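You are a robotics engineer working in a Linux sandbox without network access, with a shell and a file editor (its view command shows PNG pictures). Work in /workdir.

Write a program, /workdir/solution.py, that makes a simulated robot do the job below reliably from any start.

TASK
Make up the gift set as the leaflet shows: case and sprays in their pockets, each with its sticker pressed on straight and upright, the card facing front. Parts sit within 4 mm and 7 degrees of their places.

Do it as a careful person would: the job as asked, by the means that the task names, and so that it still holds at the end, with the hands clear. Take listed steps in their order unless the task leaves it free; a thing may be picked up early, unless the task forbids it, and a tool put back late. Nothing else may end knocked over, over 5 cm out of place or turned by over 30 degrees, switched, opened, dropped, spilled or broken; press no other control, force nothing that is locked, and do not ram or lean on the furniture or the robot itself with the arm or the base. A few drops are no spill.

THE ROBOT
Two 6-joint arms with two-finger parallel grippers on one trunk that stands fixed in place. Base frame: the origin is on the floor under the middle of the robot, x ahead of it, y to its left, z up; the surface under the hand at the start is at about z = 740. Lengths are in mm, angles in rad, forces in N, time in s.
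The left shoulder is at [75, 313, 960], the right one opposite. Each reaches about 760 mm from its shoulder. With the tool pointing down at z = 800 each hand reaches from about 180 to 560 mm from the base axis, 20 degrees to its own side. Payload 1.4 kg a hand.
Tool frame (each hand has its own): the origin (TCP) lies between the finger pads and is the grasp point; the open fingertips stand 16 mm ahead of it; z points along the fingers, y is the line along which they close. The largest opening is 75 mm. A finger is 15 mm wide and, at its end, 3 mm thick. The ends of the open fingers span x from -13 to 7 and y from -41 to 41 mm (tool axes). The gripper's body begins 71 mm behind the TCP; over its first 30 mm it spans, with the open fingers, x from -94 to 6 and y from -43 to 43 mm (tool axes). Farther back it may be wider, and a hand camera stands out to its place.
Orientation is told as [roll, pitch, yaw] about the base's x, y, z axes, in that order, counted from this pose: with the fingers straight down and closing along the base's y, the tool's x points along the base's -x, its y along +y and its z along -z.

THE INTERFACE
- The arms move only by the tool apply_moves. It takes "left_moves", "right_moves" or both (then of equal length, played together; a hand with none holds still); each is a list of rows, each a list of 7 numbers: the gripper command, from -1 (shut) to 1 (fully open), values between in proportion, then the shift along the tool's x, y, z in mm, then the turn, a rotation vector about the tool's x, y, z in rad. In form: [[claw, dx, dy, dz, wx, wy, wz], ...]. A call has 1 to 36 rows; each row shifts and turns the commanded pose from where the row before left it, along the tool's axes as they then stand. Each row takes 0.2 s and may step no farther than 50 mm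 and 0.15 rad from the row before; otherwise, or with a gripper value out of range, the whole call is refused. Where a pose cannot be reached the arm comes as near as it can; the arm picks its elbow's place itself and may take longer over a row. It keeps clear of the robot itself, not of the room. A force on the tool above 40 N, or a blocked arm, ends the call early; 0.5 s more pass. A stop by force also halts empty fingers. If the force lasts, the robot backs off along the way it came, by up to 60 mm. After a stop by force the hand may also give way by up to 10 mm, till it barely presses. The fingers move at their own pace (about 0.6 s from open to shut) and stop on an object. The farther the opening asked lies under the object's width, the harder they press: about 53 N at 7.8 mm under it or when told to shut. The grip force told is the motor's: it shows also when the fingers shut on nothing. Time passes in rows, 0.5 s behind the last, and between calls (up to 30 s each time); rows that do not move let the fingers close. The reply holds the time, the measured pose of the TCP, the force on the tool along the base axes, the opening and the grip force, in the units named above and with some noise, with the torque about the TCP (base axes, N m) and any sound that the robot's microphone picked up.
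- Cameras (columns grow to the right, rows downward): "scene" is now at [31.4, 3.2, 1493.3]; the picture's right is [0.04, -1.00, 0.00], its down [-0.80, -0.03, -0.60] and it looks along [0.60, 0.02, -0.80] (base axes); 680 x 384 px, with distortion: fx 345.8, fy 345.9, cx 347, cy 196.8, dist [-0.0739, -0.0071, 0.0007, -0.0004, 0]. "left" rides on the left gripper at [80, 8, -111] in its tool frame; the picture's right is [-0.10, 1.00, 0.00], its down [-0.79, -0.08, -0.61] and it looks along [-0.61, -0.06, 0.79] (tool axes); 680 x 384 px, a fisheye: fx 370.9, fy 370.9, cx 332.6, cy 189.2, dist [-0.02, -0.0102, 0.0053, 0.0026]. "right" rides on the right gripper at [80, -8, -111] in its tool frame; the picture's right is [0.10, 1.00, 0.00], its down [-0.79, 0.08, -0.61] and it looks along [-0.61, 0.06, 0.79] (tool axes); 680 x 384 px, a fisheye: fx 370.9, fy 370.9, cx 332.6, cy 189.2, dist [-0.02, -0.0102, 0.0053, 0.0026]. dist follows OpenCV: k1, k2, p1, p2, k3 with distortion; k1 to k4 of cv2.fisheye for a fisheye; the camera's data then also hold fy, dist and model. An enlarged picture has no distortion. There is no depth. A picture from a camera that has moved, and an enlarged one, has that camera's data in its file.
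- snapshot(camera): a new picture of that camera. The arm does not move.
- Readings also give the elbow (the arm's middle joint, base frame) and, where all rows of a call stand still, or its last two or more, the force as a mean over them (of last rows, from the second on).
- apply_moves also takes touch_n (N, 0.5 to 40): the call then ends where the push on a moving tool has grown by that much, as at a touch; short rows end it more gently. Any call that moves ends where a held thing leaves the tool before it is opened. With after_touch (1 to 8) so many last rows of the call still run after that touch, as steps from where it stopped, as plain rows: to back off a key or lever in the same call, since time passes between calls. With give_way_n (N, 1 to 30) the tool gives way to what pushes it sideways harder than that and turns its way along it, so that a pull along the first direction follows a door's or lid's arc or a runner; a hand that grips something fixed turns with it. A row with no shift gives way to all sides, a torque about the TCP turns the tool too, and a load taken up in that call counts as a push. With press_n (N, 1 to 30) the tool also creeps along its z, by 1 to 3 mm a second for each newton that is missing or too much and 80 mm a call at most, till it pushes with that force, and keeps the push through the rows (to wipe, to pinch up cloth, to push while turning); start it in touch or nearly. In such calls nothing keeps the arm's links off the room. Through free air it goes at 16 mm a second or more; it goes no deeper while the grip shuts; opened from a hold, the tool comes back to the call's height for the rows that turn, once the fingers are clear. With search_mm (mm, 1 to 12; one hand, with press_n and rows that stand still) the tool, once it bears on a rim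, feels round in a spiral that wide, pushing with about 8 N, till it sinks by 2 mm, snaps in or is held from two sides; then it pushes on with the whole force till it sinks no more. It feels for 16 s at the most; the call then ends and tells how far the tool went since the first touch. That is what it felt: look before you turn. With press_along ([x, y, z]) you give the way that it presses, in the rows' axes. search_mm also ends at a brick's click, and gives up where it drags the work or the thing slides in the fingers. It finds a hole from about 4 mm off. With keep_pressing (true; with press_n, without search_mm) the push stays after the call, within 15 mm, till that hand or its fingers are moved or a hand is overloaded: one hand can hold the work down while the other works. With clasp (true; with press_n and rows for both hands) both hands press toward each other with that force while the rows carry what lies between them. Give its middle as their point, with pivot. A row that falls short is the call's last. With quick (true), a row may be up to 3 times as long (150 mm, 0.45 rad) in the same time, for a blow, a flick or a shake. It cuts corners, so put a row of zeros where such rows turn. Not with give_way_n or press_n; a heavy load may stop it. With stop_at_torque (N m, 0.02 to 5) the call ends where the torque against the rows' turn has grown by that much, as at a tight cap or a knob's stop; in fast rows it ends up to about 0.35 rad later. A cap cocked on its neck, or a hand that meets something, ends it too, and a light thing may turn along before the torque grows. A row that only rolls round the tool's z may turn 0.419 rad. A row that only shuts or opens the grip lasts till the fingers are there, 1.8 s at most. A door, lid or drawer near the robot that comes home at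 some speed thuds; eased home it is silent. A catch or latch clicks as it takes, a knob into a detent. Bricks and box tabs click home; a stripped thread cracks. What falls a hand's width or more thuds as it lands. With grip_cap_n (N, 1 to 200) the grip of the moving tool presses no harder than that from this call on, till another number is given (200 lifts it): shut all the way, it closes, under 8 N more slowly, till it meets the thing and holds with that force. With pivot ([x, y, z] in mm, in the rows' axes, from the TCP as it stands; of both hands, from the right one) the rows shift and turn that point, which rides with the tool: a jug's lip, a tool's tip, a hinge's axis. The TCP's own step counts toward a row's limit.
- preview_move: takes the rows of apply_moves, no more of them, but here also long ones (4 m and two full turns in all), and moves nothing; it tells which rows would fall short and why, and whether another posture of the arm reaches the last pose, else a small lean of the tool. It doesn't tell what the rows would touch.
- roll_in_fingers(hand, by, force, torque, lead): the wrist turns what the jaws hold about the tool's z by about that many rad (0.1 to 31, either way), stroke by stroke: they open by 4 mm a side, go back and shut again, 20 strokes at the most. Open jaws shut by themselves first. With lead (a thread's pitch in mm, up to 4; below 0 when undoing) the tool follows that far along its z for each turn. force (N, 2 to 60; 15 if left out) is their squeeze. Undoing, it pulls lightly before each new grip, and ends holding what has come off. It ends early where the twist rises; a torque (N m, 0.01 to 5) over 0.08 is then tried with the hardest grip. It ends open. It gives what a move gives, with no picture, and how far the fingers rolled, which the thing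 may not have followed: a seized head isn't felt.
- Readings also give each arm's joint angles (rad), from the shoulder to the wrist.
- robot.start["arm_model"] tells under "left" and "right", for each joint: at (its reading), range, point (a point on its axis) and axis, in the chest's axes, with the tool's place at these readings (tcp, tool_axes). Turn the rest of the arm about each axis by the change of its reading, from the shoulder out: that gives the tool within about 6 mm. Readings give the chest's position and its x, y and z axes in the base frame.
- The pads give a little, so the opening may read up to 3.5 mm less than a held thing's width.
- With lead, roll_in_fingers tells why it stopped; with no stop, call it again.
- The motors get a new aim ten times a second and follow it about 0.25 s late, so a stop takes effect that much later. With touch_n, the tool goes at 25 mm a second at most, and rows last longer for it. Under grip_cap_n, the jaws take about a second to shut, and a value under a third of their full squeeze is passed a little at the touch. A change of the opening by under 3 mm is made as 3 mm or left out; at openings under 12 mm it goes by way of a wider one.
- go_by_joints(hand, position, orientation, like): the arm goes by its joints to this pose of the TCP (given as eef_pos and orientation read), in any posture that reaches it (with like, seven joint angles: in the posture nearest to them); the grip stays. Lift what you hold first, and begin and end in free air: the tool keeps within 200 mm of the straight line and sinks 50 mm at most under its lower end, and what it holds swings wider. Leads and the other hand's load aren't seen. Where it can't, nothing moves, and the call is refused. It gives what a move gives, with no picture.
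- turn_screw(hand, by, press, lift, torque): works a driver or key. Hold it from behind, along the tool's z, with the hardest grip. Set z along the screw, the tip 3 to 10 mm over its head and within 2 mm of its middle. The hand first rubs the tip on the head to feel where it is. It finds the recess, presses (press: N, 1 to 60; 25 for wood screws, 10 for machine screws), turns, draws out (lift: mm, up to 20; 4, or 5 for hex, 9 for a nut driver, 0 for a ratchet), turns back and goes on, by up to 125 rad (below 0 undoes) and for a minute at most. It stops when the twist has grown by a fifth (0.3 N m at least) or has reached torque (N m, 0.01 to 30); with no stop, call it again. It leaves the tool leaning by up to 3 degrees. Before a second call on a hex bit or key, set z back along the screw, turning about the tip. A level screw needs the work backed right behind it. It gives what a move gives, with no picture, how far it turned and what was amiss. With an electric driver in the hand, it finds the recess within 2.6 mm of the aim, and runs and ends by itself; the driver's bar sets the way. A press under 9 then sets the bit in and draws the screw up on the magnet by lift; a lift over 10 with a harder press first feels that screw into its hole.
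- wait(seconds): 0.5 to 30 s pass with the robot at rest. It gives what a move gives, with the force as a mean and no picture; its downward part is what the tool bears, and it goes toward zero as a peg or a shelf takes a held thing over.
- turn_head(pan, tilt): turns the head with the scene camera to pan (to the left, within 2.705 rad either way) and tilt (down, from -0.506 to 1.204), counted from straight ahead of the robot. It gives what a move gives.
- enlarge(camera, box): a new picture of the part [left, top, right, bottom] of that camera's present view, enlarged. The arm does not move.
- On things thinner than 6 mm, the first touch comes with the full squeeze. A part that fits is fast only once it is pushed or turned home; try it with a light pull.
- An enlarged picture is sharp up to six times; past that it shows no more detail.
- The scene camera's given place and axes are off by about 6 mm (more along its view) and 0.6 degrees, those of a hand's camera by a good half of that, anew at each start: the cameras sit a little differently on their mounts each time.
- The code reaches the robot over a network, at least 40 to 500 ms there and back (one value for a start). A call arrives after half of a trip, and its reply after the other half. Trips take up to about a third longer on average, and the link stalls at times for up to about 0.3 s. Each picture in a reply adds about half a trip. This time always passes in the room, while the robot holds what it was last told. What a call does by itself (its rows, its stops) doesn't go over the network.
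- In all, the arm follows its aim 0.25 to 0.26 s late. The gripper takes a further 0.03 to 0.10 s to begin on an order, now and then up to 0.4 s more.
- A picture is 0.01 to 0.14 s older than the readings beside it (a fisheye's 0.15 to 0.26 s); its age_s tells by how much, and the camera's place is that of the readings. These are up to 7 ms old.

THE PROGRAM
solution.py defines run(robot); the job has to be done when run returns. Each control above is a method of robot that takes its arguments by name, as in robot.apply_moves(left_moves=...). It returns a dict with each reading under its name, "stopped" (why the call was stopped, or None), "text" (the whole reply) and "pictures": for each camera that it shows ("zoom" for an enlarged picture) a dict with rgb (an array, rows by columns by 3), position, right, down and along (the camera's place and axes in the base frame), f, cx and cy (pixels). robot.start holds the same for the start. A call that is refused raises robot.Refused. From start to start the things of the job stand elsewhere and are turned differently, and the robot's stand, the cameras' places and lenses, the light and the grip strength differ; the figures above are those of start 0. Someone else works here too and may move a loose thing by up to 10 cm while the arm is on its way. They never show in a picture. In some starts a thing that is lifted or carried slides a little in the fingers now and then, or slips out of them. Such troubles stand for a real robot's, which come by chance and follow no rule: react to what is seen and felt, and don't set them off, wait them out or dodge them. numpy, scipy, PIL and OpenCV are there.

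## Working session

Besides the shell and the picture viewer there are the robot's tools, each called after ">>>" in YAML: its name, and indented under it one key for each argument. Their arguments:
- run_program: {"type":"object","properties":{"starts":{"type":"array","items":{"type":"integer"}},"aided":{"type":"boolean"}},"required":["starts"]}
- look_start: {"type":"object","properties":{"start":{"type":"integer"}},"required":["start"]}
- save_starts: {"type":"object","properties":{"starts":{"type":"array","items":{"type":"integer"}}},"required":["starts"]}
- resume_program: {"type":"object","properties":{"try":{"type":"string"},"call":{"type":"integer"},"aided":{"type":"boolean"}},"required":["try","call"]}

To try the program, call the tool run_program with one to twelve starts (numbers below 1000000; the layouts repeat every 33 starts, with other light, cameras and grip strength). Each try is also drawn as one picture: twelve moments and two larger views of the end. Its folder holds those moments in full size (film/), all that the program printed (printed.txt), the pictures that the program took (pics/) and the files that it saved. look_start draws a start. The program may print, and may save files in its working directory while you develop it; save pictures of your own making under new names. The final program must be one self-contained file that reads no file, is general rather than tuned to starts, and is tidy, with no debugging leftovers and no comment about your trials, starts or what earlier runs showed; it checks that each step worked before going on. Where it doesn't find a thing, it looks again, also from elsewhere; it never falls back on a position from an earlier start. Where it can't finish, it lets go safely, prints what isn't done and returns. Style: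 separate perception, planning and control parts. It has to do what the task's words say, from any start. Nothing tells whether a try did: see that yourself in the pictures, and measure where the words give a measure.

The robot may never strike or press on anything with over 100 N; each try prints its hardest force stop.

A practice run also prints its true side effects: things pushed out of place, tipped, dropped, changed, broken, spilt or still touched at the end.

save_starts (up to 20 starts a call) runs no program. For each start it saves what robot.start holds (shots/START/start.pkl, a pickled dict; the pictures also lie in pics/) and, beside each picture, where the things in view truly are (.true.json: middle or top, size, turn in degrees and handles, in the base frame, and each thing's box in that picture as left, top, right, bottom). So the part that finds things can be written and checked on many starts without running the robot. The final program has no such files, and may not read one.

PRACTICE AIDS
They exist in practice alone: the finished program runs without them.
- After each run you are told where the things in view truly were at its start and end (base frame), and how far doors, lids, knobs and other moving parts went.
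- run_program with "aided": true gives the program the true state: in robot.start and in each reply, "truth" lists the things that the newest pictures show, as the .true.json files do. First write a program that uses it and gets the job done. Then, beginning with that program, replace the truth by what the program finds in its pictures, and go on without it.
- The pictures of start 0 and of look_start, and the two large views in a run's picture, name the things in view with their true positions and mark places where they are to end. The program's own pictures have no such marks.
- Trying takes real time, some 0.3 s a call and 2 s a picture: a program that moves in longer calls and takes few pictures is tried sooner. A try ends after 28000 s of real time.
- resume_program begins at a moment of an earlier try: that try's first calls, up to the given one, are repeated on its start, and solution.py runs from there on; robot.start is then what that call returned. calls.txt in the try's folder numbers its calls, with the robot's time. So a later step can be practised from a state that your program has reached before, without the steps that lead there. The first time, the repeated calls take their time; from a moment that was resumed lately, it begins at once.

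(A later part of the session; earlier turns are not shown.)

```bash
cd /workdir && cat src/70_job.py
```

```text
# ---------------------------------------------------------------------------
# Control: the two hands at work
# ---------------------------------------------------------------------------

def attempt(action, recovery, tries):
    """Does something, and after a trouble recovers and does it again."""
    for left in reversed(range(tries)):
        try:
            return action()
        except Trouble:
            if not left:
                raise
            recovery()


class Workplace:
    """The arms, the cameras and the scene, with the moves that all steps use."""

    def __init__(self, robot):
        self.left, self.right = Arm(robot, "left"), Arm(robot, "right")
        self.left.partner, self.right.partner = self.right, self.left
        self.cameras = {arm: HandCamera(robot, arm) for arm in (self.left, self.right)}
        self.head = HeadCamera(robot)
        self.scene = Scene(self.head)

    def prepare(self):
        """Clears the view, finds the things and calibrates both hands on the box."""
        for arm, camera in self.cameras.items():
            arm.go_by_joints(arm.chain.solve(rest_pose(arm)))
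            arm.grip(FULL_OPENING)
            if not camera.find_mount():
                arm.swing(shifted(rest_pose(arm), [60, -60 * arm.sign, -30]))
                camera.find_mount()
        self.find_box()
        for part in PARTS:
            self.scene.search_part(part, self.head)
        for sticker in STICKERS:
            self.scene.search_sticker(sticker, self.head)
        self.scene.search_card(self.head)
        for arm in self.cameras:
            self.calibrate(arm)
            self.rest(arm)

    def find_box(self):
        """Looks for the box, with the head turned another way each time it is not seen."""
        for pan, tilt in [(0.0, 0.95), (0.3, 0.85), (-0.3, 0.85), (0.0, 1.1)]:
            self.head.turn(pan, tilt)
            if self.scene.find_box():
                return
        raise Trouble("the gift box was not found")

    def calibrate(self, arm):
        """Lets a hand's camera see the box from several sides."""
        sightings = 0
        for pose in sighting_poses(self.scene, arm):
            self.travel(arm, pose)
            sightings += self.sight_box(arm)
            if sightings == 3:
                break
        if not sightings:
            raise Trouble(f"the {arm.side} hand's camera does not see the gift box")

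    def sight_box(self, arm, *in_the_way):
        """Sets a hand's calibration right by a picture of the box. Returns whether it could."""
        view = self.look(self.cameras[arm], self.scene.box_outline(), 10)
        return self.scene.sight_box(self.cameras[arm], view, *in_the_way)

    def watch_from_side(self, y=0.0):
        """Places the right hand so that its camera sees what the left one does over the box."""
        if self.right.miss(watching_pose(self.scene, y), (5, 5, 5)) > 5:
            self.travel(self.right, watching_pose(self.scene, y))
            self.right.grip(FULL_OPENING)
            self.sight_box(self.right)
            self.sight_box(self.right)

    def look(self, camera, points, margin=15.0):
        """A picture in which the hands and the parts that are in the way are marked."""
        view = camera.look(points, margin)
        self.scene.hide_nearer(view, np.mean(points, 0))
        for arm in self.cameras:
            if self.cameras[arm] is not camera:
                for body in hand_bodies(arm.gap):
                    view.hide(transform(arm.pose, body))
        return view

    def side_view(self, points, margin=15.0):
        return self.look(self.cameras[self.right], points, margin)

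    def survey(self):
        """Clears the head's view and sets its camera right by the box."""
        for arm in self.cameras:
            self.rest(arm)
        if not self.scene.align_head():
            self.find_box()

    def travel(self, arm, goal, but=None, load=np.empty((0, 3)), speed=25.0):
        """Swings an arm to a pose on a clear way."""
        obstacles = Obstacles(self.scene, but).with_hand(arm.partner.pose, arm.partner.gap)
        for pose in plan_route(arm, goal, obstacles, load):
            arm.swing(pose, speed)

    def rest(self, arm):
        if norm(arm.pose[:3, 3] - rest_pose(arm)[:3, 3]) > 30:
            self.travel(arm, rest_pose(arm))
            arm.take_hold()

    def back_off(self, arm, distance=45.0, speed=12.0):
        """Draws a hand back along its fingers."""
        arm.move(arm.pose @ make_pose([0, 0, -distance]), speed)

    def draw_back(self):
        """Draws both hands away from the work."""
        for arm in (self.right, self.left):
            if norm(arm.pose[:3, 3] - rest_pose(arm)[:3, 3]) > 30:
                self.back_off(arm, 30)

    def search(self, search, what, viewpoints):
        """Runs a search with the head's camera, and then with a hand's from several places."""
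        for arm in self.cameras:
            self.rest(arm)
        if search(self.head):
            return
        for x, y in viewpoints:
            arm = self.left if y >= 0 else self.right
            middle = transform(self.scene.box, [x, y, 0])
            self.rest(arm.partner)
            self.travel(arm, hand_pose([min(middle[0] - 40, 450), middle[1], 930], 0, 15))
            if search(self.cameras[arm], middle + cuboid((-130, -130, 0), (130, 130, 0))):
                return
        raise Trouble(f"the {what} was not found")


# ---------------------------------------------------------------------------
# Control: the steps of the leaflet
# ---------------------------------------------------------------------------

class PartStep:
    """Puts a part into its pocket with the left hand."""

    def __init__(self, workplace, part):
        self.workplace, self.part = workplace, part
        self.scene, self.arm = workplace.scene, workplace.left
        self.camera = workplace.cameras[self.arm]
        self.aim = f"the {part.name} in its pocket"
        self.held = self.origin = None

    @property
    def place(self):
        return self.scene.places[self.part.name]

    def do(self):
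        trouble = Trouble(f"the {self.part.name} does not go into its pocket")
        for _ in range(10):
            if self.part.name not in self.scene.places:
                self.workplace.search(partial(self.scene.search_part, self.part), self.part.name,
                                      [(0, 280), (0, 0), (0, 420), (-150, 200)])
            try:
                self.workplace.watch_from_side(self.part.pocket)
                if self.scene.is_seated(self.part) and self.is_right_way_round():
                    return
                transfer = self.approach()
                self.pick(transfer)
                self.put(transfer.goal)
                self.check(transfer)
            except Trouble as error:
                trouble = error
                self.recover()
        raise trouble

    def is_right_way_round(self):
        view = self.workplace.side_view(self.scene.outline(self.part))
        if self.part is CASE:
            self.scene.orient_case(view)
        else:
            self.scene.orient_spray(self.part, view)
        return self.scene.is_seated(self.part)

    def is_done(self):
        return self.scene.confirm_seated(self.part)

    def give_up(self):
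        if self.held is not None:
            self.recover()

    def refit(self):
        """Looks at the lying part again. Returns whether it is where it was thought to be."""
        before = self.place
        views = [self.camera.look(self.scene.outline(self.part), 12)]
        if self.scene.over_box(before):
            views.append(self.workplace.side_view(self.scene.outline(self.part)))
        if not self.scene.accept(self.part, self.scene.fit_part(self.part, views, before)):
            area = before[:3, 3] + cuboid((-150, -150, 0), (150, 150, 0))
            if not self.scene.search_part(self.part, self.camera, area):
                raise Trouble(f"the {self.part.name} is no longer where it was")
        twist = difference(self.place, before)
        return norm(twist[:3]) < 12 and norm(twist[3:]) < rad(8)

    def approach(self):
        """Brings the open fingers around the part, following it if it is moved. Returns the plan."""
        for _ in range(4):
            transfer = plan_transfer(self.arm, self.scene, self.part)
            self.workplace.travel(self.arm, self.place @ transfer.grasp @ HOVER)
            self.arm.grip(transfer.opening)
            if not self.refit():
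                continue
            self.arm.move(self.place @ transfer.grasp @ CLOSE_BY)
            if self.refit():
                self.arm.move(self.place @ transfer.grasp, 8.0)
                self.arm.settle(self.place @ transfer.grasp, (2.5, 2.0, 1.5), 4)
                if self.arm.miss(self.place @ transfer.grasp, (4.0, 3.0, 3.0)) < 1.5:
                    return transfer
            self.workplace.back_off(self.arm)
        raise Trouble(f"the fingers do not get around the {self.part.name}")

    def is_gripped(self):
        return abs(self.arm.gap - self.part.size[1] + 1) < 4

    def pick(self, transfer):
        """Shuts the fingers on the part and lifts it."""
        self.arm.grip(0)
        if not self.is_gripped():
            raise Trouble(f"the fingers missed the {self.part.name}")
        self.origin = self.arm.pose
        self.held = inverse(transfer.grasp)
        self.held[[0, 2], 3] = (inverse(self.arm.pose) @ self.place)[[0, 2], 3]
        del self.scene.places[self.part.name]
        self.arm.move(shifted(self.arm.pose, [0, 0, 40]), 8.0)
        self.look_at_load()

    def look_at_load(self, with_box=False):
        """Finds how the part sits in the fingers now, and, over the box, how the hand stands."""
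        outline = self.scene.outline(self.part, self.arm.pose @ self.held)
        views = [self.camera.look(outline, 45 if with_box else 15)]
        if with_box:
            sighted = self.scene.sight_box(self.camera, views[0], outline)
            if not (sighted or self.workplace.sight_box(self.workplace.right)):
                raise Trouble("the gift box is no longer where it was")
            views.append(self.workplace.side_view(outline))
        for shift, turn in [(3.0, 4.0), (10.0, 15.0)]:
            freedom = freedom_of((shift, 0.5, shift), (0.3, turn, 0.3), self.arm.pose[:3, :3])
            fit = fit_outline(views, self.part.pieces, self.arm.pose @ squared(self.held), freedom)
            if trusted(fit, 0.5) and self.is_gripped():
                self.held = inverse(self.arm.pose) @ fit.pose
                return
        raise Trouble(f"the {self.part.name} is not seen in the fingers")

    def tool_for(self, goal, height):
        """The tool's pose with the part so high above a goal."""
        return shifted(goal, [0, 0, height]) @ inverse(self.held)

    def put(self, goal):
        """Sets the part down, and lets go once it is all the way down."""
        in_box = self.scene.ground(goal[:3, 3]) == BOX_Z
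        rim = self.part.depth if in_box else 0.0
        load = transform(self.held, part_points(self.part))
        self.workplace.travel(self.arm, self.tool_for(goal, rim + 28), self.part, load, 18.0)
        for _ in range(4):
            self.look_at_load(in_box)
            self.arm.move(self.tool_for(goal, rim + 8), 8.0)
            self.look_at_load(in_box)
            if in_box:
                self.arm.move(self.tool_for(goal, rim + 4), 5.0)
                self.arm.settle(self.tool_for(goal, rim + 4), (1.0, 1.0, 3.0))
            self.arm.move(self.tool_for(goal, -4), 4.0)
            if self.arm.pose[2, 3] - self.tool_for(goal, 0)[2, 3] < 3.5:
                self.scene.places[self.part.name] = self.scene.levelled(self.part, goal)
                self.let_go()
                return
            self.arm.move(self.tool_for(goal, rim + 20), 8.0)
        raise Trouble(f"the {self.part.name} does not go down")

    def let_go(self):
        self.arm.grip(self.part.size[1] + 12)
        self.held = None
        self.workplace.back_off(self.arm, 30)

    def check(self, transfer):
        """Looks at the part where it was put. One that was left to tip over has to be searched for."""
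        if transfer.goal[2, 2] < 0.95:
            self.workplace.rest(self.arm)
            del self.scene.places[self.part.name]
            return
        self.arm.move(transfer.goal @ transfer.grasp @ HOVER)
        self.arm.grip(FULL_OPENING)
        if self.scene.is_seated(self.part):
            self.workplace.sight_box(self.arm)
        self.refit()

    def recover(self):
        """Takes a part that is still held back to where it came from, frees the hand and looks around."""
        with suppress(Trouble):
            self.workplace.back_off(self.workplace.right, 50)
        if self.held is not None and self.is_gripped():
            load = transform(self.held, part_points(self.part))
            self.arm.move(shifted(self.arm.pose, [0, 0, 20]))
            self.workplace.travel(self.arm, shifted(self.origin, [0, 0, 40]), self.part, load, 18.0)
            self.arm.move(self.origin, 5.0)
        with suppress(Trouble):
            self.let_go()
        self.scene.places.pop(self.part.name, None)
        self.workplace.survey()
```

```bash
cd /workdir && cat src/64_plan_card.py src/78_card.py src/90_run.py
```

```text
# ---------------------------------------------------------------------------
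# Planning: how to get the card out of its stand and into the box
# ---------------------------------------------------------------------------

CARD_BITE, DEEP_BITE = 55.0, 72.0
CARD_LIFT = 24.0
# The way in to the standing card, as shifts from the grasp.
ABOVE_CARD, AT_CARD_TOP = (-25.0, 0.0, CARD_BITE + 20), (-8.0, 0.0, CARD_BITE - 10)

Regrip = namedtuple("Regrip", "stopover grasp")
Regrip.__doc__ = """The pose in which the card is stood for a change of grip, and the grasp it then gets."""


def card_grasp(lean=0.0, y=0.0):
    """The tool's pose in the card's frame when it pinches the card from above, leaning to the left."""
    return tip_pose([0, y, CARD_HEIGHT - CARD_BITE], axes_from(rotation(-X * rad(lean)) @ -Z, -X))


def fork_opening(tilt, bite=CARD_BITE):
    return CARD_THICKNESS + bite * np.sin(rad(tilt))


def fork_grasp(tilt, bite=CARD_BITE):
    """The tool's pose in the card's frame when it is tilted and partly open, so that the near
    finger's tip touches the card's face and the far finger its upper edge."""
    axes = rotation(-Y * rad(tilt)) @ card_grasp()[:3, :3]
    return tip_pose(Z * (CARD_HEIGHT - bite) - axes[:, 1] * fork_opening(tilt, bite) / 2, axes)


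def entering_card(scene, slant, height):
    """The card's pose on the way into its slot, leaning towards the robot by a slant (degrees),
    with its lower edge at a height above the box."""
    middle = Z * SLOT_DEPTH / 2
    return scene.slot() @ make_pose(middle, rotation(-Y * rad(slant))) @ make_pose(middle + Z * height)


def nudging_pose(scene, lean, slant, grasp):
    """The tool's pose with its fingers around the top of the card that leans in its slot (degrees).
    They are slanted more than in the grasp, which leaves the arm some reach."""
    tips = make_pose([2 + 95 * np.tan(rad(lean)), 0, CARD_HEIGHT - 22], rotation(-Y * rad(slant + 12)))
    return scene.slot() @ tips @ shifted(grasp, -Z * (CARD_HEIGHT - CARD_BITE))


def card_points():
    return fill([CARD_PIECES[0].corners])


def plan_stopover(arm, scene, grasp):
    """A free place within easy reach on which to stand the card."""
    obstacles = Obstacles(scene)
    for x in (-20, -55, 15, -150):
        for y in (270, 235, 305):
            spot = transform(scene.box, [x, y, 0])
            pose = flat_pose([*spot[:2], scene.ground(spot)], yaw_of(scene.box))
            tools = [pose @ card_grasp(), pose @ grasp]
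            room = min(obstacles.clearance(card_points(), [shifted(pose, Z * 13)]),
                       obstacles.clearance(hand_points(10), tools))
            if room > 12 and strain(arm, [shifted(tool, Z * 40) for tool in tools]) < 0.5:
                return pose
    raise Trouble("there is no room to change the grip on the card")


def plan_slant(arm, scene, grasp):
    """The cost of taking the card into its slot in a grasp, and the slant that keeps the arm from being stretched."""
    def cost(slant):
        tools = [entering_card(scene, slant, height) @ grasp for height in (28, -SLOT_DEPTH)]
        return (slant / 6) ** 2 + strain(arm, tools)

    return min((cost(slant), slant) for slant in range(9))


def plan_regrip(arm, scene):
    """The most upright grasp in which the card reaches its slot, and where to change to it."""
    cost, lean = min((lean / 30 + plan_slant(arm, scene, shifted(card_grasp(lean, 45), X * 4))[0], lean)
                     for lean in range(37, 56, 3))
    if not np.isfinite(cost):
        raise Trouble("the card's slot is out of reach")
    return Regrip(plan_stopover(arm, scene, card_grasp(lean, 45)), card_grasp(lean, 45))


def plan_tilt(arm, card, reserve):
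    """The least tilt of the tool (degrees) that reaches the standing card with some mm in reserve."""
    raised = shifted(upright(card), [reserve, 0, CARD_LIFT + 6])
    cost, tilt = min((tilt / 8 + strain(arm, [raised @ fork_grasp(tilt)]), tilt) for tilt in range(14, 32))
    if not np.isfinite(cost):
        raise Trouble("the card is out of reach")
    return tilt
class CardStep:
    """Takes the card out of its stand with the left hand, changes the grip, and sets it into the slot of the box."""

    def __init__(self, workplace):
        self.workplace, self.scene, self.arm = workplace, workplace.scene, workplace.left
        self.camera = workplace.cameras[self.arm]
        self.onlookers = [workplace.head, workplace.cameras[workplace.right]]
        self.aim = "the card in its slot"
        self.regrip = self.place = self.held = None
        self.reserve = self.tilt = self.foot = self.slant = 0

    def do(self):
        attempt(self.fetch, self.withdraw, 4)
        attempt(self.change_grip, self.lift, 2)
        attempt(self.insert, self.lift, 8)
        grasp = inverse(self.held)
        self.let_go()
        self.scene.card = self.scene.slot()
        self.straighten(grasp)
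        self.workplace.rest(self.arm)
        if not self.is_done():
            raise Trouble("the card does not sit in its slot")

    def is_done(self):
        with suppress(Trouble):
            return abs(self.lean([self.workplace.head])) < CARD_LEAN
        return False

    def give_up(self):
        if self.held is None:
            self.withdraw()
            return
        for action in (self.lift, self.stand, self.let_go):
            with suppress(Trouble):
                action()

    def fetch(self):
        """Gets the card out of its stand and into the fingers, with a firmer push each time it stays in."""
        self.workplace.survey()
        self.workplace.search(self.scene.search_card, "card", [(30, 290), (30, 200)])
        self.regrip = plan_regrip(self.arm, self.scene)
        self.workplace.watch_from_side()
        self.approach()
        for push in (1.5, 1.8, 2.1, 2.5, 2.9, 3.4):
            self.draw_out(push)
            if self.is_out() and self.reach_down():
                return self.take_up()
        raise Trouble("the card does not come out of its stand")

    def is_out(self):
        """Looks how far behind the slot of its stand the card's foot is."""
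        view = self.workplace.look(self.workplace.head, transform(self.scene.card, CARD_PIECES[0].corners), 25)
        self.foot = self.scene.card_foot(view)
        return self.foot > 1.5

    def fork_pose(self, shift=(0, 0, 0)):
        return shifted(upright(self.place) @ fork_grasp(self.tilt), shift)

    def open_wide(self):
        self.arm.grip(fork_opening(self.tilt) + 24)

    def approach(self):
        """Brings the open fingers over the card's upper edge."""
        self.place = self.scene.card
        self.tilt = plan_tilt(self.arm, self.place, self.reserve)
        self.workplace.travel(self.arm, self.fork_pose(ABOVE_CARD))
        self.open_wide()
        self.refit()
        self.tilt = plan_tilt(self.arm, self.place, self.reserve)
        self.arm.move(self.fork_pose(AT_CARD_TOP), 6.0)
        self.refit()

    def withdraw(self):
        """Takes the fingers off the card the way they came, and keeps more reach in reserve for the next time."""
        self.held = None
        self.reserve += 7
        self.open_wide()
        if self.place is not None and self.arm.miss(self.fork_pose(), (60, 60, 60), 30) < 1:
            self.arm.move(self.fork_pose(ABOVE_CARD), 6.0, by_way_of=[self.fork_pose(AT_CARD_TOP)])

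    def refit(self):
        view = self.workplace.look(self.camera, transform(self.place, CARD_TOP), 30)
        self.place = self.scene.refit_card(view, self.place)

    def draw_out(self, push):
        """The stand is too far away to hold the fingers square to the card, and a squeeze would jam it
        in there. So they stay a little open, and a light push forward (N) wedges the card between them.
        As it comes free, it steps onto the top of its stand and stays upright between the fingers."""
        self.open_wide()
        self.arm.move(self.fork_pose(), 6.0)
        self.arm.settle(self.fork_pose(), (2.0, 5.0, 2.5), 4)
        if self.arm.miss(self.fork_pose(), (4.0, 8.0, 9.0), 3.0) > 1:
            raise Trouble("the fingers do not get around the card")
        self.arm.grip(fork_opening(self.tilt), 10.0)
        lead = self.arm.lead_for(X * push, self.arm.joints, transform(self.place, Z * 8))
        with suppress(Trouble):
            self.arm.move(self.fork_pose(), 4.0, lead)
            self.arm.move(self.fork_pose(Z * CARD_LIFT), 10.0, lead)

    def reach_down(self):
        """Takes the card deeper between the fingers. Returns whether it has stayed out of its stand."""
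        on_top = upright(self.place) @ make_pose([self.foot, 0, BAR_TOP_Z - BAR_FLOOR_Z])
        self.arm.grip(fork_opening(self.tilt, DEEP_BITE) + 5)
        self.arm.move(on_top @ fork_grasp(self.tilt, DEEP_BITE), 4.0)
        return self.is_out()

    def take_up(self):
        """Pinches the card. That swings its foot off the back of the stand, so it comes to hang lower."""
        self.pinch()
        self.held, self.scene.card = inverse(shifted(card_grasp(), Z * 40)), None
        attempt(self.present, self.lift, 3)

    def present(self):
        """Lifts the card off its stand and holds it upright before the head's camera."""
        if self.arm.miss(self.fork_pose(), (60, 60, 60), 30) < 1:
            self.workplace.back_off(self.arm, 65, 6.0)
        self.carry(shifted(self.regrip.stopover, Z * 25) @ inverse(self.held))
        self.look_at_load([self.workplace.head], 3.0, range(0, 61, 15))

    def pinch(self):
        """Shuts the fingers lightly, so that the card can settle between them, and then firmly."""
        with suppress(Trouble):
            self.arm.grip(0, 12.0)
        if self.arm.gap > 6:
            raise Trouble("the fingers do not close on the card")
        self.arm.grip(0)

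    def look_at_load(self, cameras, doubt=1.0, rises=(0,)):
        """Finds how the card hangs in the fingers. It may be higher than expected by any of some rises."""
        guesses = [self.arm.pose @ self.held @ make_pose(Z * rise) for rise in rises]
        pose, tip = guesses[0], transform(self.arm.pose, Z * TIP)
        corners = np.vstack([transform(guess, CARD_PIECES[0].corners) for guess in guesses])
        views = [self.workplace.look(camera, corners, 20) for camera in cameras]
        for spread, least_support in [(doubt, 0.85), (3 * doubt, 0.6)]:
            across = 1.8 * spread if len(views) > 1 else 2.5
            freedom = [*freedom_of((across, 2 * spread, 2 * spread), (0, 0, min(spread, 2)), pose[:3, :3]),
                       turn_about(pose[:3, 0] * rad(spread), tip, pose[:3, 3]),
                       turn_about(pose[:3, 1] * rad(min(spread, 2)), tip, pose[:3, 3])]
            fit = max((fit_outline(views, CARD_PIECES, guess, freedom) for guess in guesses), key=attrgetter("support"))
            if trusted(fit, least_support):
                self.held = inverse(self.arm.pose) @ fit.pose
                return
        raise Trouble("the card is not seen in the fingers")

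    def carry(self, tool):
        self.workplace.travel(self.arm, tool, load=transform(self.held, card_points()), speed=15.0)

    def stand(self):
        """Stands the card on its lower edge at the stopover."""
        tool = self.regrip.stopover @ inverse(self.held)
        self.carry(shifted(tool, Z * 30))
        self.arm.move(tool, 5.0)

    def change_grip(self):
        """Lets the standing card loose between the fingers, and slides them to where they hold it for its slot."""
        self.stand()
        self.arm.grip(13)
        tool = self.regrip.stopover @ self.regrip.grasp
        rise = CARD_HEIGHT - CARD_BITE - transform(inverse(self.held), Z * TIP)[2]
        self.arm.move(tool, 6.0, by_way_of=[shifted(self.arm.pose, Z * rise)])
        self.pinch()
        self.held = inverse(self.arm.pose) @ self.regrip.stopover
        self.arm.move(shifted(tool, Z * 40), 8.0)
        self.look_at_load([self.workplace.head], 3.0)

    def tool_for(self, height):
        """The tool's pose with the card's lower edge so high above the top of the box."""
        return entering_card(self.scene, self.slant, height) @ inverse(self.held)

    def choose_slant(self):
        self.slant = plan_slant(self.arm, self.scene, inverse(self.held))[1]

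    def insert(self):
        """Lowers the card into its slot under the eyes of the head and the right hand."""
        card = transform(self.arm.pose @ self.held, CARD_PIECES[0].corners)
        if not (self.workplace.sight_box(self.workplace.right, card) or self.scene.find_box()):
            raise Trouble("the gift box is no longer where it was")
        self.choose_slant()
        self.carry(self.tool_for(30))
        self.look_at_load(self.onlookers)
        self.choose_slant()
        for height in (14, 6):
            self.arm.move(self.tool_for(height), 5.0)
            self.look_at_load(self.onlookers)
        self.arm.settle(self.tool_for(4), (1.0, 1.0, 2.0), 6)
        for depth in (10, min(SLOT_DEPTH, SLOT_PLAY / rad(self.slant + 0.1))):
            self.arm.move(self.tool_for(-depth - 2), 2.5)
            if self.arm.pose[2, 3] - self.tool_for(-depth)[2, 3] > 5:
                raise Trouble("the card does not go into its slot")

    def lift(self):
        self.arm.move(shifted(self.arm.pose, [-8, 0, 30]), 3.0, by_way_of=[shifted(self.arm.pose, [-1.5, 0, 15])])

    def let_go(self):
        self.arm.grip(44)
        self.held = None
        self.arm.move(shifted(self.arm.pose, [-5, 0, CARD_BITE + 8]), 6.0)

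    def lean(self, cameras):
        corners = transform(self.scene.slot(), CARD_PIECES[0].corners)
        lean = self.scene.card_lean([self.workplace.look(camera, corners, 20) for camera in cameras])
        if lean is None:
            raise Trouble("the card is not seen in its slot")
        return lean

    def straighten(self, grasp):
        """The card has so much play in its slot that it may lean too far. Then a finger eases it upright."""
        for _ in range(4):
            lean = self.lean(self.onlookers)
            if abs(lean) < CARD_LEAN - 1:
                return
            tool, way = nudging_pose(self.scene, lean, self.slant, grasp), -np.sign(lean)
            self.arm.move(tool, 5.0)
            self.arm.grip(22)
            for _ in range(8):
                tool[0, 3] = self.arm.pose[0, 3] + way * (1.0 + 1.5 * abs(lean))
                self.arm.move(tool, 1.5)
                lean = self.lean(self.onlookers)
                if way * lean > -0.3:
                    break
            self.arm.grip(44)
            self.arm.move(shifted(tool, [-8, 0, 32]), 6.0)
# ---------------------------------------------------------------------------
# The job
# ---------------------------------------------------------------------------

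def carry_out(step):
    """Does a step. If that fails, for whatever reason, says why and frees the hands. Returns whether it worked."""
    try:
        step.do()
    except Exception as error:
        print(f"Gave up on '{step.aim}': {error}.")
        with suppress(Trouble):
            step.give_up()
        return False
    return True


def run(robot):
    """Does the steps in the leaflet's order, then looks the set over and says what is not done."""
    workplace = Workplace(robot)
    steps = [*(PartStep(workplace, part) for part in PARTS),
             *(StickerStep(workplace, sticker) for sticker in STICKERS),
             CardStep(workplace)]
    try:
        workplace.prepare()
        worked = [step for step in steps if carry_out(step)]
        workplace.survey()
        steps = [step for step in steps if not (step in worked and step.is_done())]
    except Exception as error:
        print(f"Stopped: {error}.")
    for step in steps:
        print(f"Not done: {step.aim}.")
    if not steps:
        print("The gift set is made up.")
```

```bash
cd /workdir && cat src/68_arm.py src/20_models.py src/62_plan_sticker.py src/75_sticker.py
```

```text
# ---------------------------------------------------------------------------
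# Control: moving an arm
# ---------------------------------------------------------------------------

class Arm:
    """Moves one arm to true poses, allowing for the friction in its joints."""

    # For each joint: how far its aim has to lead it (rad), how far it hangs off its aim (rad), and N m per rad.
    FRICTION = np.array([6.0, 15.5, 10.0, 9.0, 9.0, 8.0]) * 1e-3
    DROOP = np.array([0.0, -1.5, -1.5, 0.0, 0.0, 0.0]) * 1e-3
    STIFFNESS = np.array([85.0, 85.0, 85.0, 10.0, 10.0, 10.0])

    def __init__(self, robot, side):
        self.robot, self.side = robot, side
        self.sign = 1 if side == "left" else -1
        self.chain = Chain(robot.start["arm_model"][side], np.array(robot.start["chest position"]))
        self.calibration = Calibration(self.chain)
        self.partner = self.read_pose = self.joints = self.gap = None
        self.note(robot.start)
        self.command, self.claw = self.read_pose, 1.0

    @property
    def pose(self):
        return self.calibration.pose(self.joints)

    def note(self, reply):
        """Takes the readings out of a reply."""
        axes = Rotation.from_euler("xyz", reply[self.side + "_orientation"]).as_matrix() @ TOOL_DOWN
        angles = np.array(reply[self.side + "_joint angles"])[Chain.USED]
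        self.note_pose(make_pose(reply[self.side + "_eef_pos"], axes), angles)
        self.gap = reply[self.side + "_finger_gap"]

    def note_pose(self, pose, near=None):
        """Takes in a reading of the tool's pose, which is finer than those of the joints."""
        joints = self.chain.follow(pose, self.joints if near is None else near, 4)[0]
        if self.joints is not None:
            self.calibration.moved(joints - self.joints)
        self.read_pose, self.joints = pose, joints

    def go_by_joints(self, joints):
        """Goes to these joint angles by the robot's own means, after which its command is known exactly."""
        pose = self.chain.pose(joints)
        position = pose[:3, 3].round(1)
        angles = Rotation.from_matrix(pose[:3, :3] @ TOOL_DOWN).as_euler("xyz").round(3)
        try:
            self.note(self.robot.go_by_joints(hand=self.side, position=position.tolist(), orientation=angles.tolist(),
                                              like=np.insert(joints, 2, 0).round(3).tolist()))
        except self.robot.Refused:
            return
        self.command = make_pose(position, Rotation.from_euler("xyz", angles).as_matrix() @ TOOL_DOWN)

    def take_hold(self):
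        """Sets the command anew, to where the arm is."""
        self.go_by_joints(self.joints)

    def rows_to(self, pose):
        """Rows that take the command to a pose, rounded as the robot rounds them."""
        begin, rows = self.command, []
        twist = difference(pose, begin)
        count = 1 + int(max(norm(twist[:3]) / 45, norm(twist[3:]) / 0.14))
        for done in range(1, count + 1):
            step = inverse(self.command) @ displaced(begin, twist * done / count)
            shift, turn = step[:3, 3].round(1), rotation_vector(step[:3, :3]).round(3)
            rows.append([self.claw, *shift.tolist(), *turn.tolist()])
            self.command = self.command @ make_pose(shift, rotation(turn))
        return rows

    def send(self, commands, **options):
        """Plays commanded poses, one a row. A stop makes the robot drop the commands of both arms."""
        rows = [row for pose in commands for row in self.rows_to(pose)]
        for first in range(0, len(rows), 36):
            reply = self.robot.apply_moves(**{self.side + "_moves": rows[first:first + 36]}, **options)
            self.note(reply)
            if reply["stopped"] or "out of reach" in reply["text"]:
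                self.partner.note(reply)
                for arm in (self, self.partner):
                    arm.command = arm.read_pose
                    arm.take_hold()
                raise Trouble(f"the {self.side} arm was stopped: {reply['stopped'] or 'it cannot go there'}")

    def play(self, path, extra=0.0):
        """Follows joint angles, each joint's aim leading it by what its friction takes."""
        way, commands = np.zeros(6), []
        for before, joints, more in zip([self.joints, *path], path, np.broadcast_to(extra, np.shape(path))):
            way = np.clip(way + (joints - before) / 0.002, -1, 1)
            aim = joints + way * self.FRICTION + self.DROOP + more
            commands.append(self.chain.pose(np.clip(aim, self.chain.low, self.chain.high)))
        self.send(commands)

    def paces(self, start, goal, speed):
        """The shares of the way to a goal, row by row, with a gentle start and end; speed in mm a row."""
        twist = difference(self.chain.pose(goal), self.chain.pose(start))
        length = max(norm(twist[:3]), 120 * norm(twist[3:]), 100 * np.abs(goal - start).max())
        count = 1 + int(1.2 * length / speed)
        shares = np.arange(1, count + 1) / count
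        return 0.5 * shares + 0.25 * (1 - np.cos(np.pi * shares))

    def swing(self, pose, speed=25.0):
        """Goes to a pose by the joints, through free air."""
        goal = self.calibration.joints_for(pose, self.joints)
        self.play([self.joints + (goal - self.joints) * share for share in self.paces(self.joints, goal, speed)])

    def straight_path(self, stops, speed):
        """Joint angles, row by row, along straight lines through some poses."""
        path = [self.joints]
        for stop in stops:
            start, begin = path[-1], self.chain.pose(path[-1])
            goal = self.calibration.joints_for(stop, start)
            twist = difference(self.chain.pose(goal), begin)
            path += [self.chain.follow(displaced(begin, twist * share), start + (goal - start) * share, 6)[0]
                     for share in self.paces(start, goal, speed)]
        return path[1:]

    def move(self, pose, speed=12.0, extra=0.0, by_way_of=()):
        """Goes to a pose in straight lines. Returns by how much each joint fell short."""
        path = self.straight_path([*by_way_of, pose], speed)
        self.play(path, extra)
        return path[-1] - self.joints

    def lead_for(self, force, joints, point):
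        """How far the aim of each joint has to lead it for the hand to exert a force at a point."""
        return self.chain.jacobian(joints, point)[:3].T @ force / 1000 / self.STIFFNESS

    def push(self, pose, force, by_way_of=()):
        """Goes to a pose at which the fingertips touch something, and exerts a force (N) on it."""
        path = self.straight_path([*by_way_of, pose], 6.0)
        lead = self.lead_for(force, path[-1], transform(self.chain.pose(path[-1]), Z * TIP))
        shares = [0.0] * len(path) + [0.1, 0.25, 0.5, 0.75, 1.0, 1.0]
        self.play(path + path[-1:] * 6, np.outer(shares, lead))

    def miss(self, pose, tolerance, degrees=1.0):
        """The distance from a pose as a share of the tolerance (mm along x, y, z, and an angle)."""
        twist = difference(pose, self.pose)
        return max(norm(twist[:3] / tolerance), norm(twist[3:]) / rad(degrees), abs(twist[5]) / rad(0.6 * degrees))

    def settle(self, pose, tolerance, tries=8):
        """Corrects the pose till it is within the tolerance, or the tries are used up."""
        extra = np.zeros(6)
        for _ in range(tries):
            if self.miss(pose, tolerance) <= 1:
                break
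            extra = np.clip(extra + 0.3 * self.move(pose, 5.0, extra), -0.015, 0.015)

    def grip(self, opening, force=200.0):
        """Sets the fingers' opening in mm, and the most they may press."""
        self.claw = float(np.clip(2 * opening / FULL_OPENING - 1, -1, 1))
        self.send([self.command] * 3, grip_cap_n=force)
# ---------------------------------------------------------------------------
# What is known beforehand: the shapes of the gripper and of the things (mm)
# ---------------------------------------------------------------------------

FULL_OPENING = 75.0
TIP = 16.0
# Cross sections of a finger in the tool frame: z, x from, x to, thickness.
FINGER = [(16.0, -4.7, 5.0, 1.4), (11.8, -10.3, 7.8, 1.6), (-14.8, -29.1, 7.9, 6.3),
          (-50.3, -63.8, 8.6, 20.5), (-72.0, -94.0, 8.6, 23.0)]

# The heights of the table, the mat on it, the top of the box and the stickers on their peel block.
TABLE_Z = 740.0
MAT_Z = 748.0
BOX_Z = 772.0
LINER_Z = 814.3

# The frame of the box: origin in the middle of its top, x to the back, y to the left.
BOX_SIZE = (158.0, 236.0)
POCKET_X = -12.0
SLOT_X = 63.0
SLOT_DEPTH, SLOT_PLAY = 19.0, 1.4
# The lean in its slot (degrees) at which the middle of the card comes to be 4 mm off its place.
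CARD_LEAN = 4.2
MAT_MIDDLE, MAT_SIZE = (45.0, 0.0), (290.0, 780.0)

# The frame of the card: origin in the middle of its lower edge, x through it, z up.
CARD_WIDTH, CARD_HEIGHT, CARD_THICKNESS = 160.0, 122.0, 1.5
CARD_TOP = np.array([[0, -CARD_WIDTH / 2, CARD_HEIGHT], [0, CARD_WIDTH / 2, CARD_HEIGHT]])

# The card's stand is a bar: the heights of its slot's floor and of its top, and its width behind the slot.
BAR_FLOOR_Z, BAR_TOP_Z, BAR_BACK = 750.0, 766.0, 10.0


def finger_sections(gap, side):
    """The corners of a finger's cross sections in the tool frame, from its tip back."""
    return [np.array([[x, side * (gap / 2 + y), z] for x in (back, front) for y in (0, thickness)])
            for z, back, front, thickness in FINGER]


def gripper_bodies(gap):
    """The gripper as convex bodies in the tool frame."""
    bodies = [cuboid((-94, -41, -90), (9, 41, -66))]
    for side in (-1, 1):
        sections = finger_sections(gap, side)
        bodies += [np.vstack(sections[:3]), np.vstack(sections[2:])]
    return bodies


def hand_bodies(gap):
    """The gripper with the wrist behind it and the camera on its stick."""
    return gripper_bodies(gap) + [cuboid((-65, -38, -215), (30, 38, -90)), cuboid((30, -18, -135), (102, 18, -98))]
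# ---------------------------------------------------------------------------
# Planning: how to peel a sticker, lay it and press it on
# ---------------------------------------------------------------------------

PINCH_PITCH, LAYING_PITCH, LAID_SLOPE = rad(25), rad(20), rad(11)
BITE = 11.0
PRESSING_FORCE = 9.0


def tip_pose(position, axes):
    """The tool's pose with its fingertips at a position."""
    return make_pose(position, axes) @ make_pose([0, 0, -TIP])


def pinch_pose(position, pitch=PINCH_PITCH):
    """The tool reaching forward and a little down, with one finger above the other."""
    return tip_pose(position, axes_from(rotation(Y * pitch) @ X, -Z))


def peeling_path(sticker):
    """Tool poses in the sticker's frame that lift it off its liner, from the pinch on."""
    start, free = X * (BITE - sticker.size[0] / 2), sticker.size[0] - BITE
    return [pinch_pose(start + free * np.array([ahead, 0, up]))
            for ahead, up in [(0, 0), (0.03, 0.12), (0.09, 0.3), (0.2, 0.52), (0.37, 0.8), (0.54, 1.15), (0.54, 1.6)]]


def offered_pose(sticker, height, slope=LAYING_PITCH):
    """A sticker's pose in the frame of its place when it slopes down to its far end, which is at a height."""
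    end = X * sticker.size[0] / 2
    return make_pose(end + Z * height, rotation(Y * slope)) @ make_pose(-end)


def laying_pose(sticker, held):
    """The tool's pose in the frame of a sticker's place when the far end rests there and the sticker sags."""
    tool = offered_pose(sticker, 0) @ inverse(held)
    tip = transform(inverse(held), Z * TIP)
    return shifted(tool, transform(offered_pose(sticker, 0, LAID_SLOPE), tip) - transform(tool, Z * TIP))


def pinning_spot(sticker):
    """Where to pin a sticker down while its near end is still held."""
    return X * (sticker.size[0] / 2 - 6)


def pressing_spots(sticker):
    """Points all over a sticker, from its far end to its near end."""
    length, width = sticker.size
    lanes = [-3.5, 3.5] if width < 30 else [-14, 0, 14]
    places = np.linspace(length / 2 - 3, 3 - length / 2, int(length * len(lanes) / 7))
    return np.array([[x, lanes[i % len(lanes)], 0] for i, x in enumerate(places)])


def plan_press(arm, points, obstacles):
    """The most upright way for the shut fingers to press on some points.
    Returns its lean and the tool's pose when they touch the origin."""
    tips = np.vstack([finger_sections(0, side)[0] for side in (-1, 1)])
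    body = hand_points(0)[hand_points(0)[:, 2] < -10]
    for lean in (0, 10, 20, 27, 34, 41):
        for yaw, roll in [(90, 0), (75, 0), (75, 20), (90, 25), (50, 20), (25, 0)]:
            axes = hand_pose(np.zeros(3), -yaw * arm.sign, lean)[:3, :3] @ rotation(Z * rad(roll) * arm.sign)
            corners = tips @ axes.T
            tool = make_pose(-corners[corners[:, 2] < corners[:, 2].min() + 0.5].mean(0), axes)
            poses = [shifted(tool, point) for point in points]
            if strain(arm, poses + [shifted(poses[0], Z * 25)]) < 0.8 and obstacles.clearance(body, poses) > 8:
                return lean, tool
    return np.inf, None
class StickerStep:
    """Peels a sticker and lays it on its part with the right hand, pins it with the left, and presses it on."""

    def __init__(self, workplace, sticker):
        self.workplace, self.sticker, self.scene = workplace, sticker, workplace.scene
        self.arm, self.helper = workplace.right, workplace.left
        self.aim = f"the {sticker.name} on the {sticker.part.name}"
        self.length = sticker.size[0]
        self.held = self.goal = self.pin = None

    def do(self):
        attempt(self.fetch, self.workplace.draw_back, 4)
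        attempt(self.line_up, self.lift, 3)
        attempt(self.release, self.unpin, 2)
        attempt(self.press, self.workplace.draw_back, 2)
        self.workplace.survey()
        if not self.is_done():
            raise Trouble(f"the {self.sticker.name} is not straight on the {self.sticker.part.name}")

    def is_done(self):
        if not self.scene.confirm_seated(self.sticker.part):
            return False
        corners = transform(self.scene.sticker_place(self.sticker), self.sticker.pieces[0].corners)
        off = self.scene.fit_laid_sticker(self.sticker, [self.workplace.head.look(corners, 20)])
        return off is not None and norm(off[:2]) < 4 and abs(off[5]) < rad(7)

    def give_up(self):
        if self.held is not None:
            self.arm.grip(12)
        self.workplace.draw_back()

    def fetch(self):
        """Peels the sticker, unless it is in the fingers already, and brings it to its part."""
        self.workplace.survey()
        self.plan()
        search = partial(self.scene.search_sticker, self.sticker)
        if self.held is None:
            self.workplace.search(search, self.sticker.name, [(30, -260), (30, -360)])
        if self.held is None or search(self.workplace.head):
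            self.peel()
        self.bring()

    def plan(self):
        """Finds the sticker's place on its part, and how the left hand can pin it there."""
        part = self.sticker.part
        if not self.scene.confirm_seated(part):
            raise Trouble(f"the {part.name} is not in its pocket")
        self.goal = self.scene.sticker_place(self.sticker)
        held = inverse(pinch_pose(X * (BITE - self.length / 2), 0.0))
        obstacles = Obstacles(self.scene, part).with_hand(self.goal @ laying_pose(self.sticker, held), 10)
        self.pin = plan_press(self.helper, [self.pinning_spot()], obstacles)[1]
        if self.pin is None:
            raise Trouble(f"the left hand does not reach the {part.name}")

    def hovering(self, height):
        """The tool's pose with the sticker's far end so high above its place."""
        return self.goal @ offered_pose(self.sticker, height) @ inverse(self.held)

    def pinning_spot(self):
        return transform(self.goal, pinning_spot(self.sticker))

    def peel(self):
        """Pinches the end that stands out over the peel block, and lifts the sticker off."""
        place, camera = self.scene.places[self.sticker.name], self.workplace.cameras[self.arm]
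        path = [place @ pose for pose in peeling_path(self.sticker)]
        self.workplace.travel(self.arm, shifted(path[0], [-45, 0, 25]))
        self.arm.grip(20)
        for pose in (shifted(path[0], [-22, 0, 2]), shifted(path[0], [-8, 0, 0]), path[0]):
            view = camera.look(transform(place, self.sticker.pieces[0].corners), 15)
            if not camera.fit_landmark(view, self.sticker.pieces, place):
                raise Trouble(f"the {self.sticker.name} is no longer where it was")
            self.arm.move(pose, 7.0)
        self.arm.settle(path[0], (1.5, 1.5, 1.5), 4)
        self.arm.grip(0)
        tip = transform(inverse(place) @ self.arm.pose, Z * TIP)
        self.held = inverse(pinch_pose([*tip[:2], 0], 0.0))
        self.arm.move(path[-1], 4.0, by_way_of=path[1:-1])

    def bring(self):
        """Holds the sticker above its place, with the left hand's camera on it."""
        load = transform(self.held, self.sticker.pieces[0].corners)
        self.workplace.travel(self.arm, self.hovering(30), load=load, speed=20.0)
        sighted = self.workplace.sight_box(self.arm)
        self.workplace.travel(self.helper, shifted(self.pin, self.pinning_spot() - X * 12) @ make_pose([-8, 0, -80]))
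        self.helper.grip(0)
        if not (self.workplace.sight_box(self.helper) or sighted):
            raise Trouble("the gift box is no longer where it was")
        self.look_at_load()

    def views(self, pose):
        """Pictures of the sticker by the head and by the left hand."""
        cameras = [self.workplace.head, self.workplace.cameras[self.helper]]
        return [self.workplace.look(camera, transform(pose, self.sticker.pieces[0].corners)) for camera in cameras]

    def fit(self, views, pose, hinge):
        """The sticker's pose in some pictures. It may slope otherwise about a hinge."""
        for spread in (1.0, 3.0):
            freedom = [*freedom_of((2 * spread, 2 * spread, 1), (1, 0, 3 * spread), pose[:3, :3]),
                       turn_about(pose[:3, 1] * rad(3 * spread), hinge, pose[:3, 3])]
            fit = fit_outline(views, self.sticker.pieces, pose, freedom, 1.0)
            if trusted(fit, 0.5):
                return fit.pose
        raise Trouble(f"the {self.sticker.name} is not seen in the fingers")

    def look_at_load(self):
        """Finds how the sticker stands in the fingers."""
        pose = self.arm.pose @ self.held
        self.held = inverse(self.arm.pose) @ self.fit(self.views(pose), pose, transform(self.arm.pose, Z * TIP))

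    def misalignment(self):
        """By how much the resting sticker is off its place. Its part may have shifted under the touch."""
        resting = offered_pose(self.sticker, 0, LAID_SLOPE)
        views = self.views(self.goal @ resting)
        found = self.fit(views, self.goal @ resting, transform(self.goal, X * self.length / 2))
        views[0].hide(transform(found, 1.08 * self.sticker.pieces[0].corners))
        self.scene.refit_seated(self.sticker.part, views[0])
        self.goal = self.scene.sticker_place(self.sticker)
        return difference(found, self.goal @ resting) * [1, 1, 0, 0, 0, 1]

    def line_up(self):
        """Rests the sticker's far end on its part, and slides it right there."""
        for height in (12, 4):
            self.arm.move(self.hovering(height), 6.0)
            self.look_at_load()
        aim = self.goal @ laying_pose(self.sticker, self.held)
        self.arm.move(aim, 3.0)
        for tolerance in (1.0, 1.2, 1.4, 1.7, 2.0, 2.5):
            self.arm.settle(aim, (0.7, 0.7, 1.5), 4)
            off = self.misalignment()
            if norm(off[:2]) < tolerance and abs(off[5]) < rad(2 * tolerance):
                return
            here = make_pose([*self.arm.pose[:2, 3], aim[2, 3]], self.arm.pose[:3, :3])
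            aim = displaced(shifted(here, -off[:3]), -turn_about(off[3:], self.goal[:3, 3], here[:3, 3]))
        raise Trouble(f"the {self.sticker.name} does not come to its place")

    def lift(self):
        self.arm.move(shifted(self.arm.pose, Z * 15), 3.0)

    def dab(self, arm, tool, point):
        """Presses on a point, and stays there. Returns whether the fingers met it."""
        height = max(arm.pose[2, 3], tool[2, 3] + point[2] + 7)
        way = [make_pose([*pose[:2, 3], height], tool[:3, :3]) for pose in (arm.pose, shifted(tool, point))]
        arm.push(shifted(tool, point - Z), -Z * PRESSING_FORCE, way)
        return arm.miss(shifted(tool, point), (8.0, 8.0, 9.0), 4.0) < 1

    def release(self):
        """Pins the sticker's far end down and draws the right fingers off it."""
        spot = self.pinning_spot()
        self.helper.move(shifted(self.pin, spot + Z * 12), 10.0)
        self.helper.settle(shifted(self.pin, spot + Z * 12), (2.0, 2.0, 4.0), 3)
        self.dab(self.helper, self.pin, spot)
        self.arm.grip(6)
        tip = transform(inverse(self.goal) @ self.arm.pose, Z * TIP)
        self.arm.move(self.goal @ pinch_pose(tip + [-30, 0, 2]), 3.0)
        clear = self.goal @ pinch_pose(tip + [-42, -45, 12])
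        self.arm.move(self.scene.box @ pinch_pose([-80, -230, 100], rad(45)), 20.0, by_way_of=[clear])
        self.held = None
        self.unpin()

    def unpin(self):
        self.helper.move(shifted(self.helper.pose, Z * 25), 7.0)

    def press(self):
        """Presses the sticker on all over, with the hand that can do it more upright."""
        spots = transform(self.goal, pressing_spots(self.sticker))
        plans = {arm: plan_press(arm, spots[[0, 1, -2, -1]], Obstacles(self.scene, self.sticker.part))
                 for arm in (self.helper, self.arm)}
        arm = min(plans, key=lambda arm: plans[arm][0])
        tool = plans[arm][1]
        if tool is None:
            raise Trouble(f"no hand reaches all over the {self.sticker.name}")
        self.workplace.rest(arm.partner)
        self.workplace.travel(arm, shifted(tool, spots[0] + Z * 45))
        self.workplace.sight_box(arm)
        arm.grip(0)
        arm.move(shifted(tool, spots[0] + Z * 8))
        missed = sum(not (self.dab(arm, tool, spot) or self.dab(arm, tool, spot)) for spot in spots)
        arm.move(shifted(arm.pose, Z * 30), 8.0)
        if missed > 1:
            raise Trouble(f"the {self.sticker.name} is not pressed on all over")
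```

```bash
cd /workdir && sed -n '395,450p' runs/092_start25/calls.txt | cut -c1-260; ls runs/092_start25/pics | tail -30
```

```text
395 757.5 s apply_moves
396 757.7 s enlarge
397 759.4 s apply_moves
398 761.7 s apply_moves
399 762.9 s apply_moves
400 763.8 s apply_moves
401 767.0 s apply_moves
402 768.7 s apply_moves
403 770.4 s apply_moves
404 770.6 s enlarge
405 772.2 s apply_moves
406 773.8 s apply_moves
407 774.9 s apply_moves
408 777.6 s apply_moves
409 779.4 s apply_moves
410 781.0 s apply_moves
411 781.2 s enlarge
412 782.9 s apply_moves
413 785.2 s apply_moves
414 788.0 s apply_moves
415 789.3 s apply_moves
416 791.2 s apply_moves
417 792.1 s go_by_joints
418 793.0 s go_by_joints
419 793.3 s enlarge
420 794.9 s apply_moves
421 796.5 s apply_moves
422 799.2 s apply_moves
423 800.8 s apply_moves
424 802.5 s apply_moves
425 803.5 s go_by_joints
426 804.4 s go_by_joints
427 804.6 s enlarge
428 806.3 s apply_moves
429 807.8 s apply_moves
430 810.7 s apply_moves
431 812.2 s apply_moves
432 814.5 s apply_moves
433 815.4 s go_by_joints
434 816.4 s go_by_joints
435 816.6 s enlarge
436 818.2 s apply_moves
437 821.8 s apply_moves
438 822.7 s go_by_joints
439 823.6 s go_by_joints
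440 825.1 s apply_moves
441 830.6 s apply_moves
442 835.9 s apply_moves
443 836.8 s go_by_joints
444 841.3 s apply_moves
445 842.3 s go_by_joints
446 842.5 s enlarge
447 843.0 s enlarge
448 843.8 s enlarge
449 847.4 s apply_moves
450 847.7 s enlarge
516_zoom.json
516_zoom.png
517_zoom.json
517_zoom.png
518_zoom.json
518_zoom.png
520_zoom.json
520_zoom.png
522_zoom.json
522_zoom.png
526_zoom.json
526_zoom.png
527_zoom.json
527_zoom.png
528_zoom.json
528_zoom.png
529_zoom.json
529_zoom.png
530_zoom.json
530_zoom.png
531_zoom.json
531_zoom.png
532_zoom.json
532_zoom.png
533_zoom.json
533_zoom.png
534_zoom.json
534_zoom.png
535_zoom.json
535_zoom.png
```

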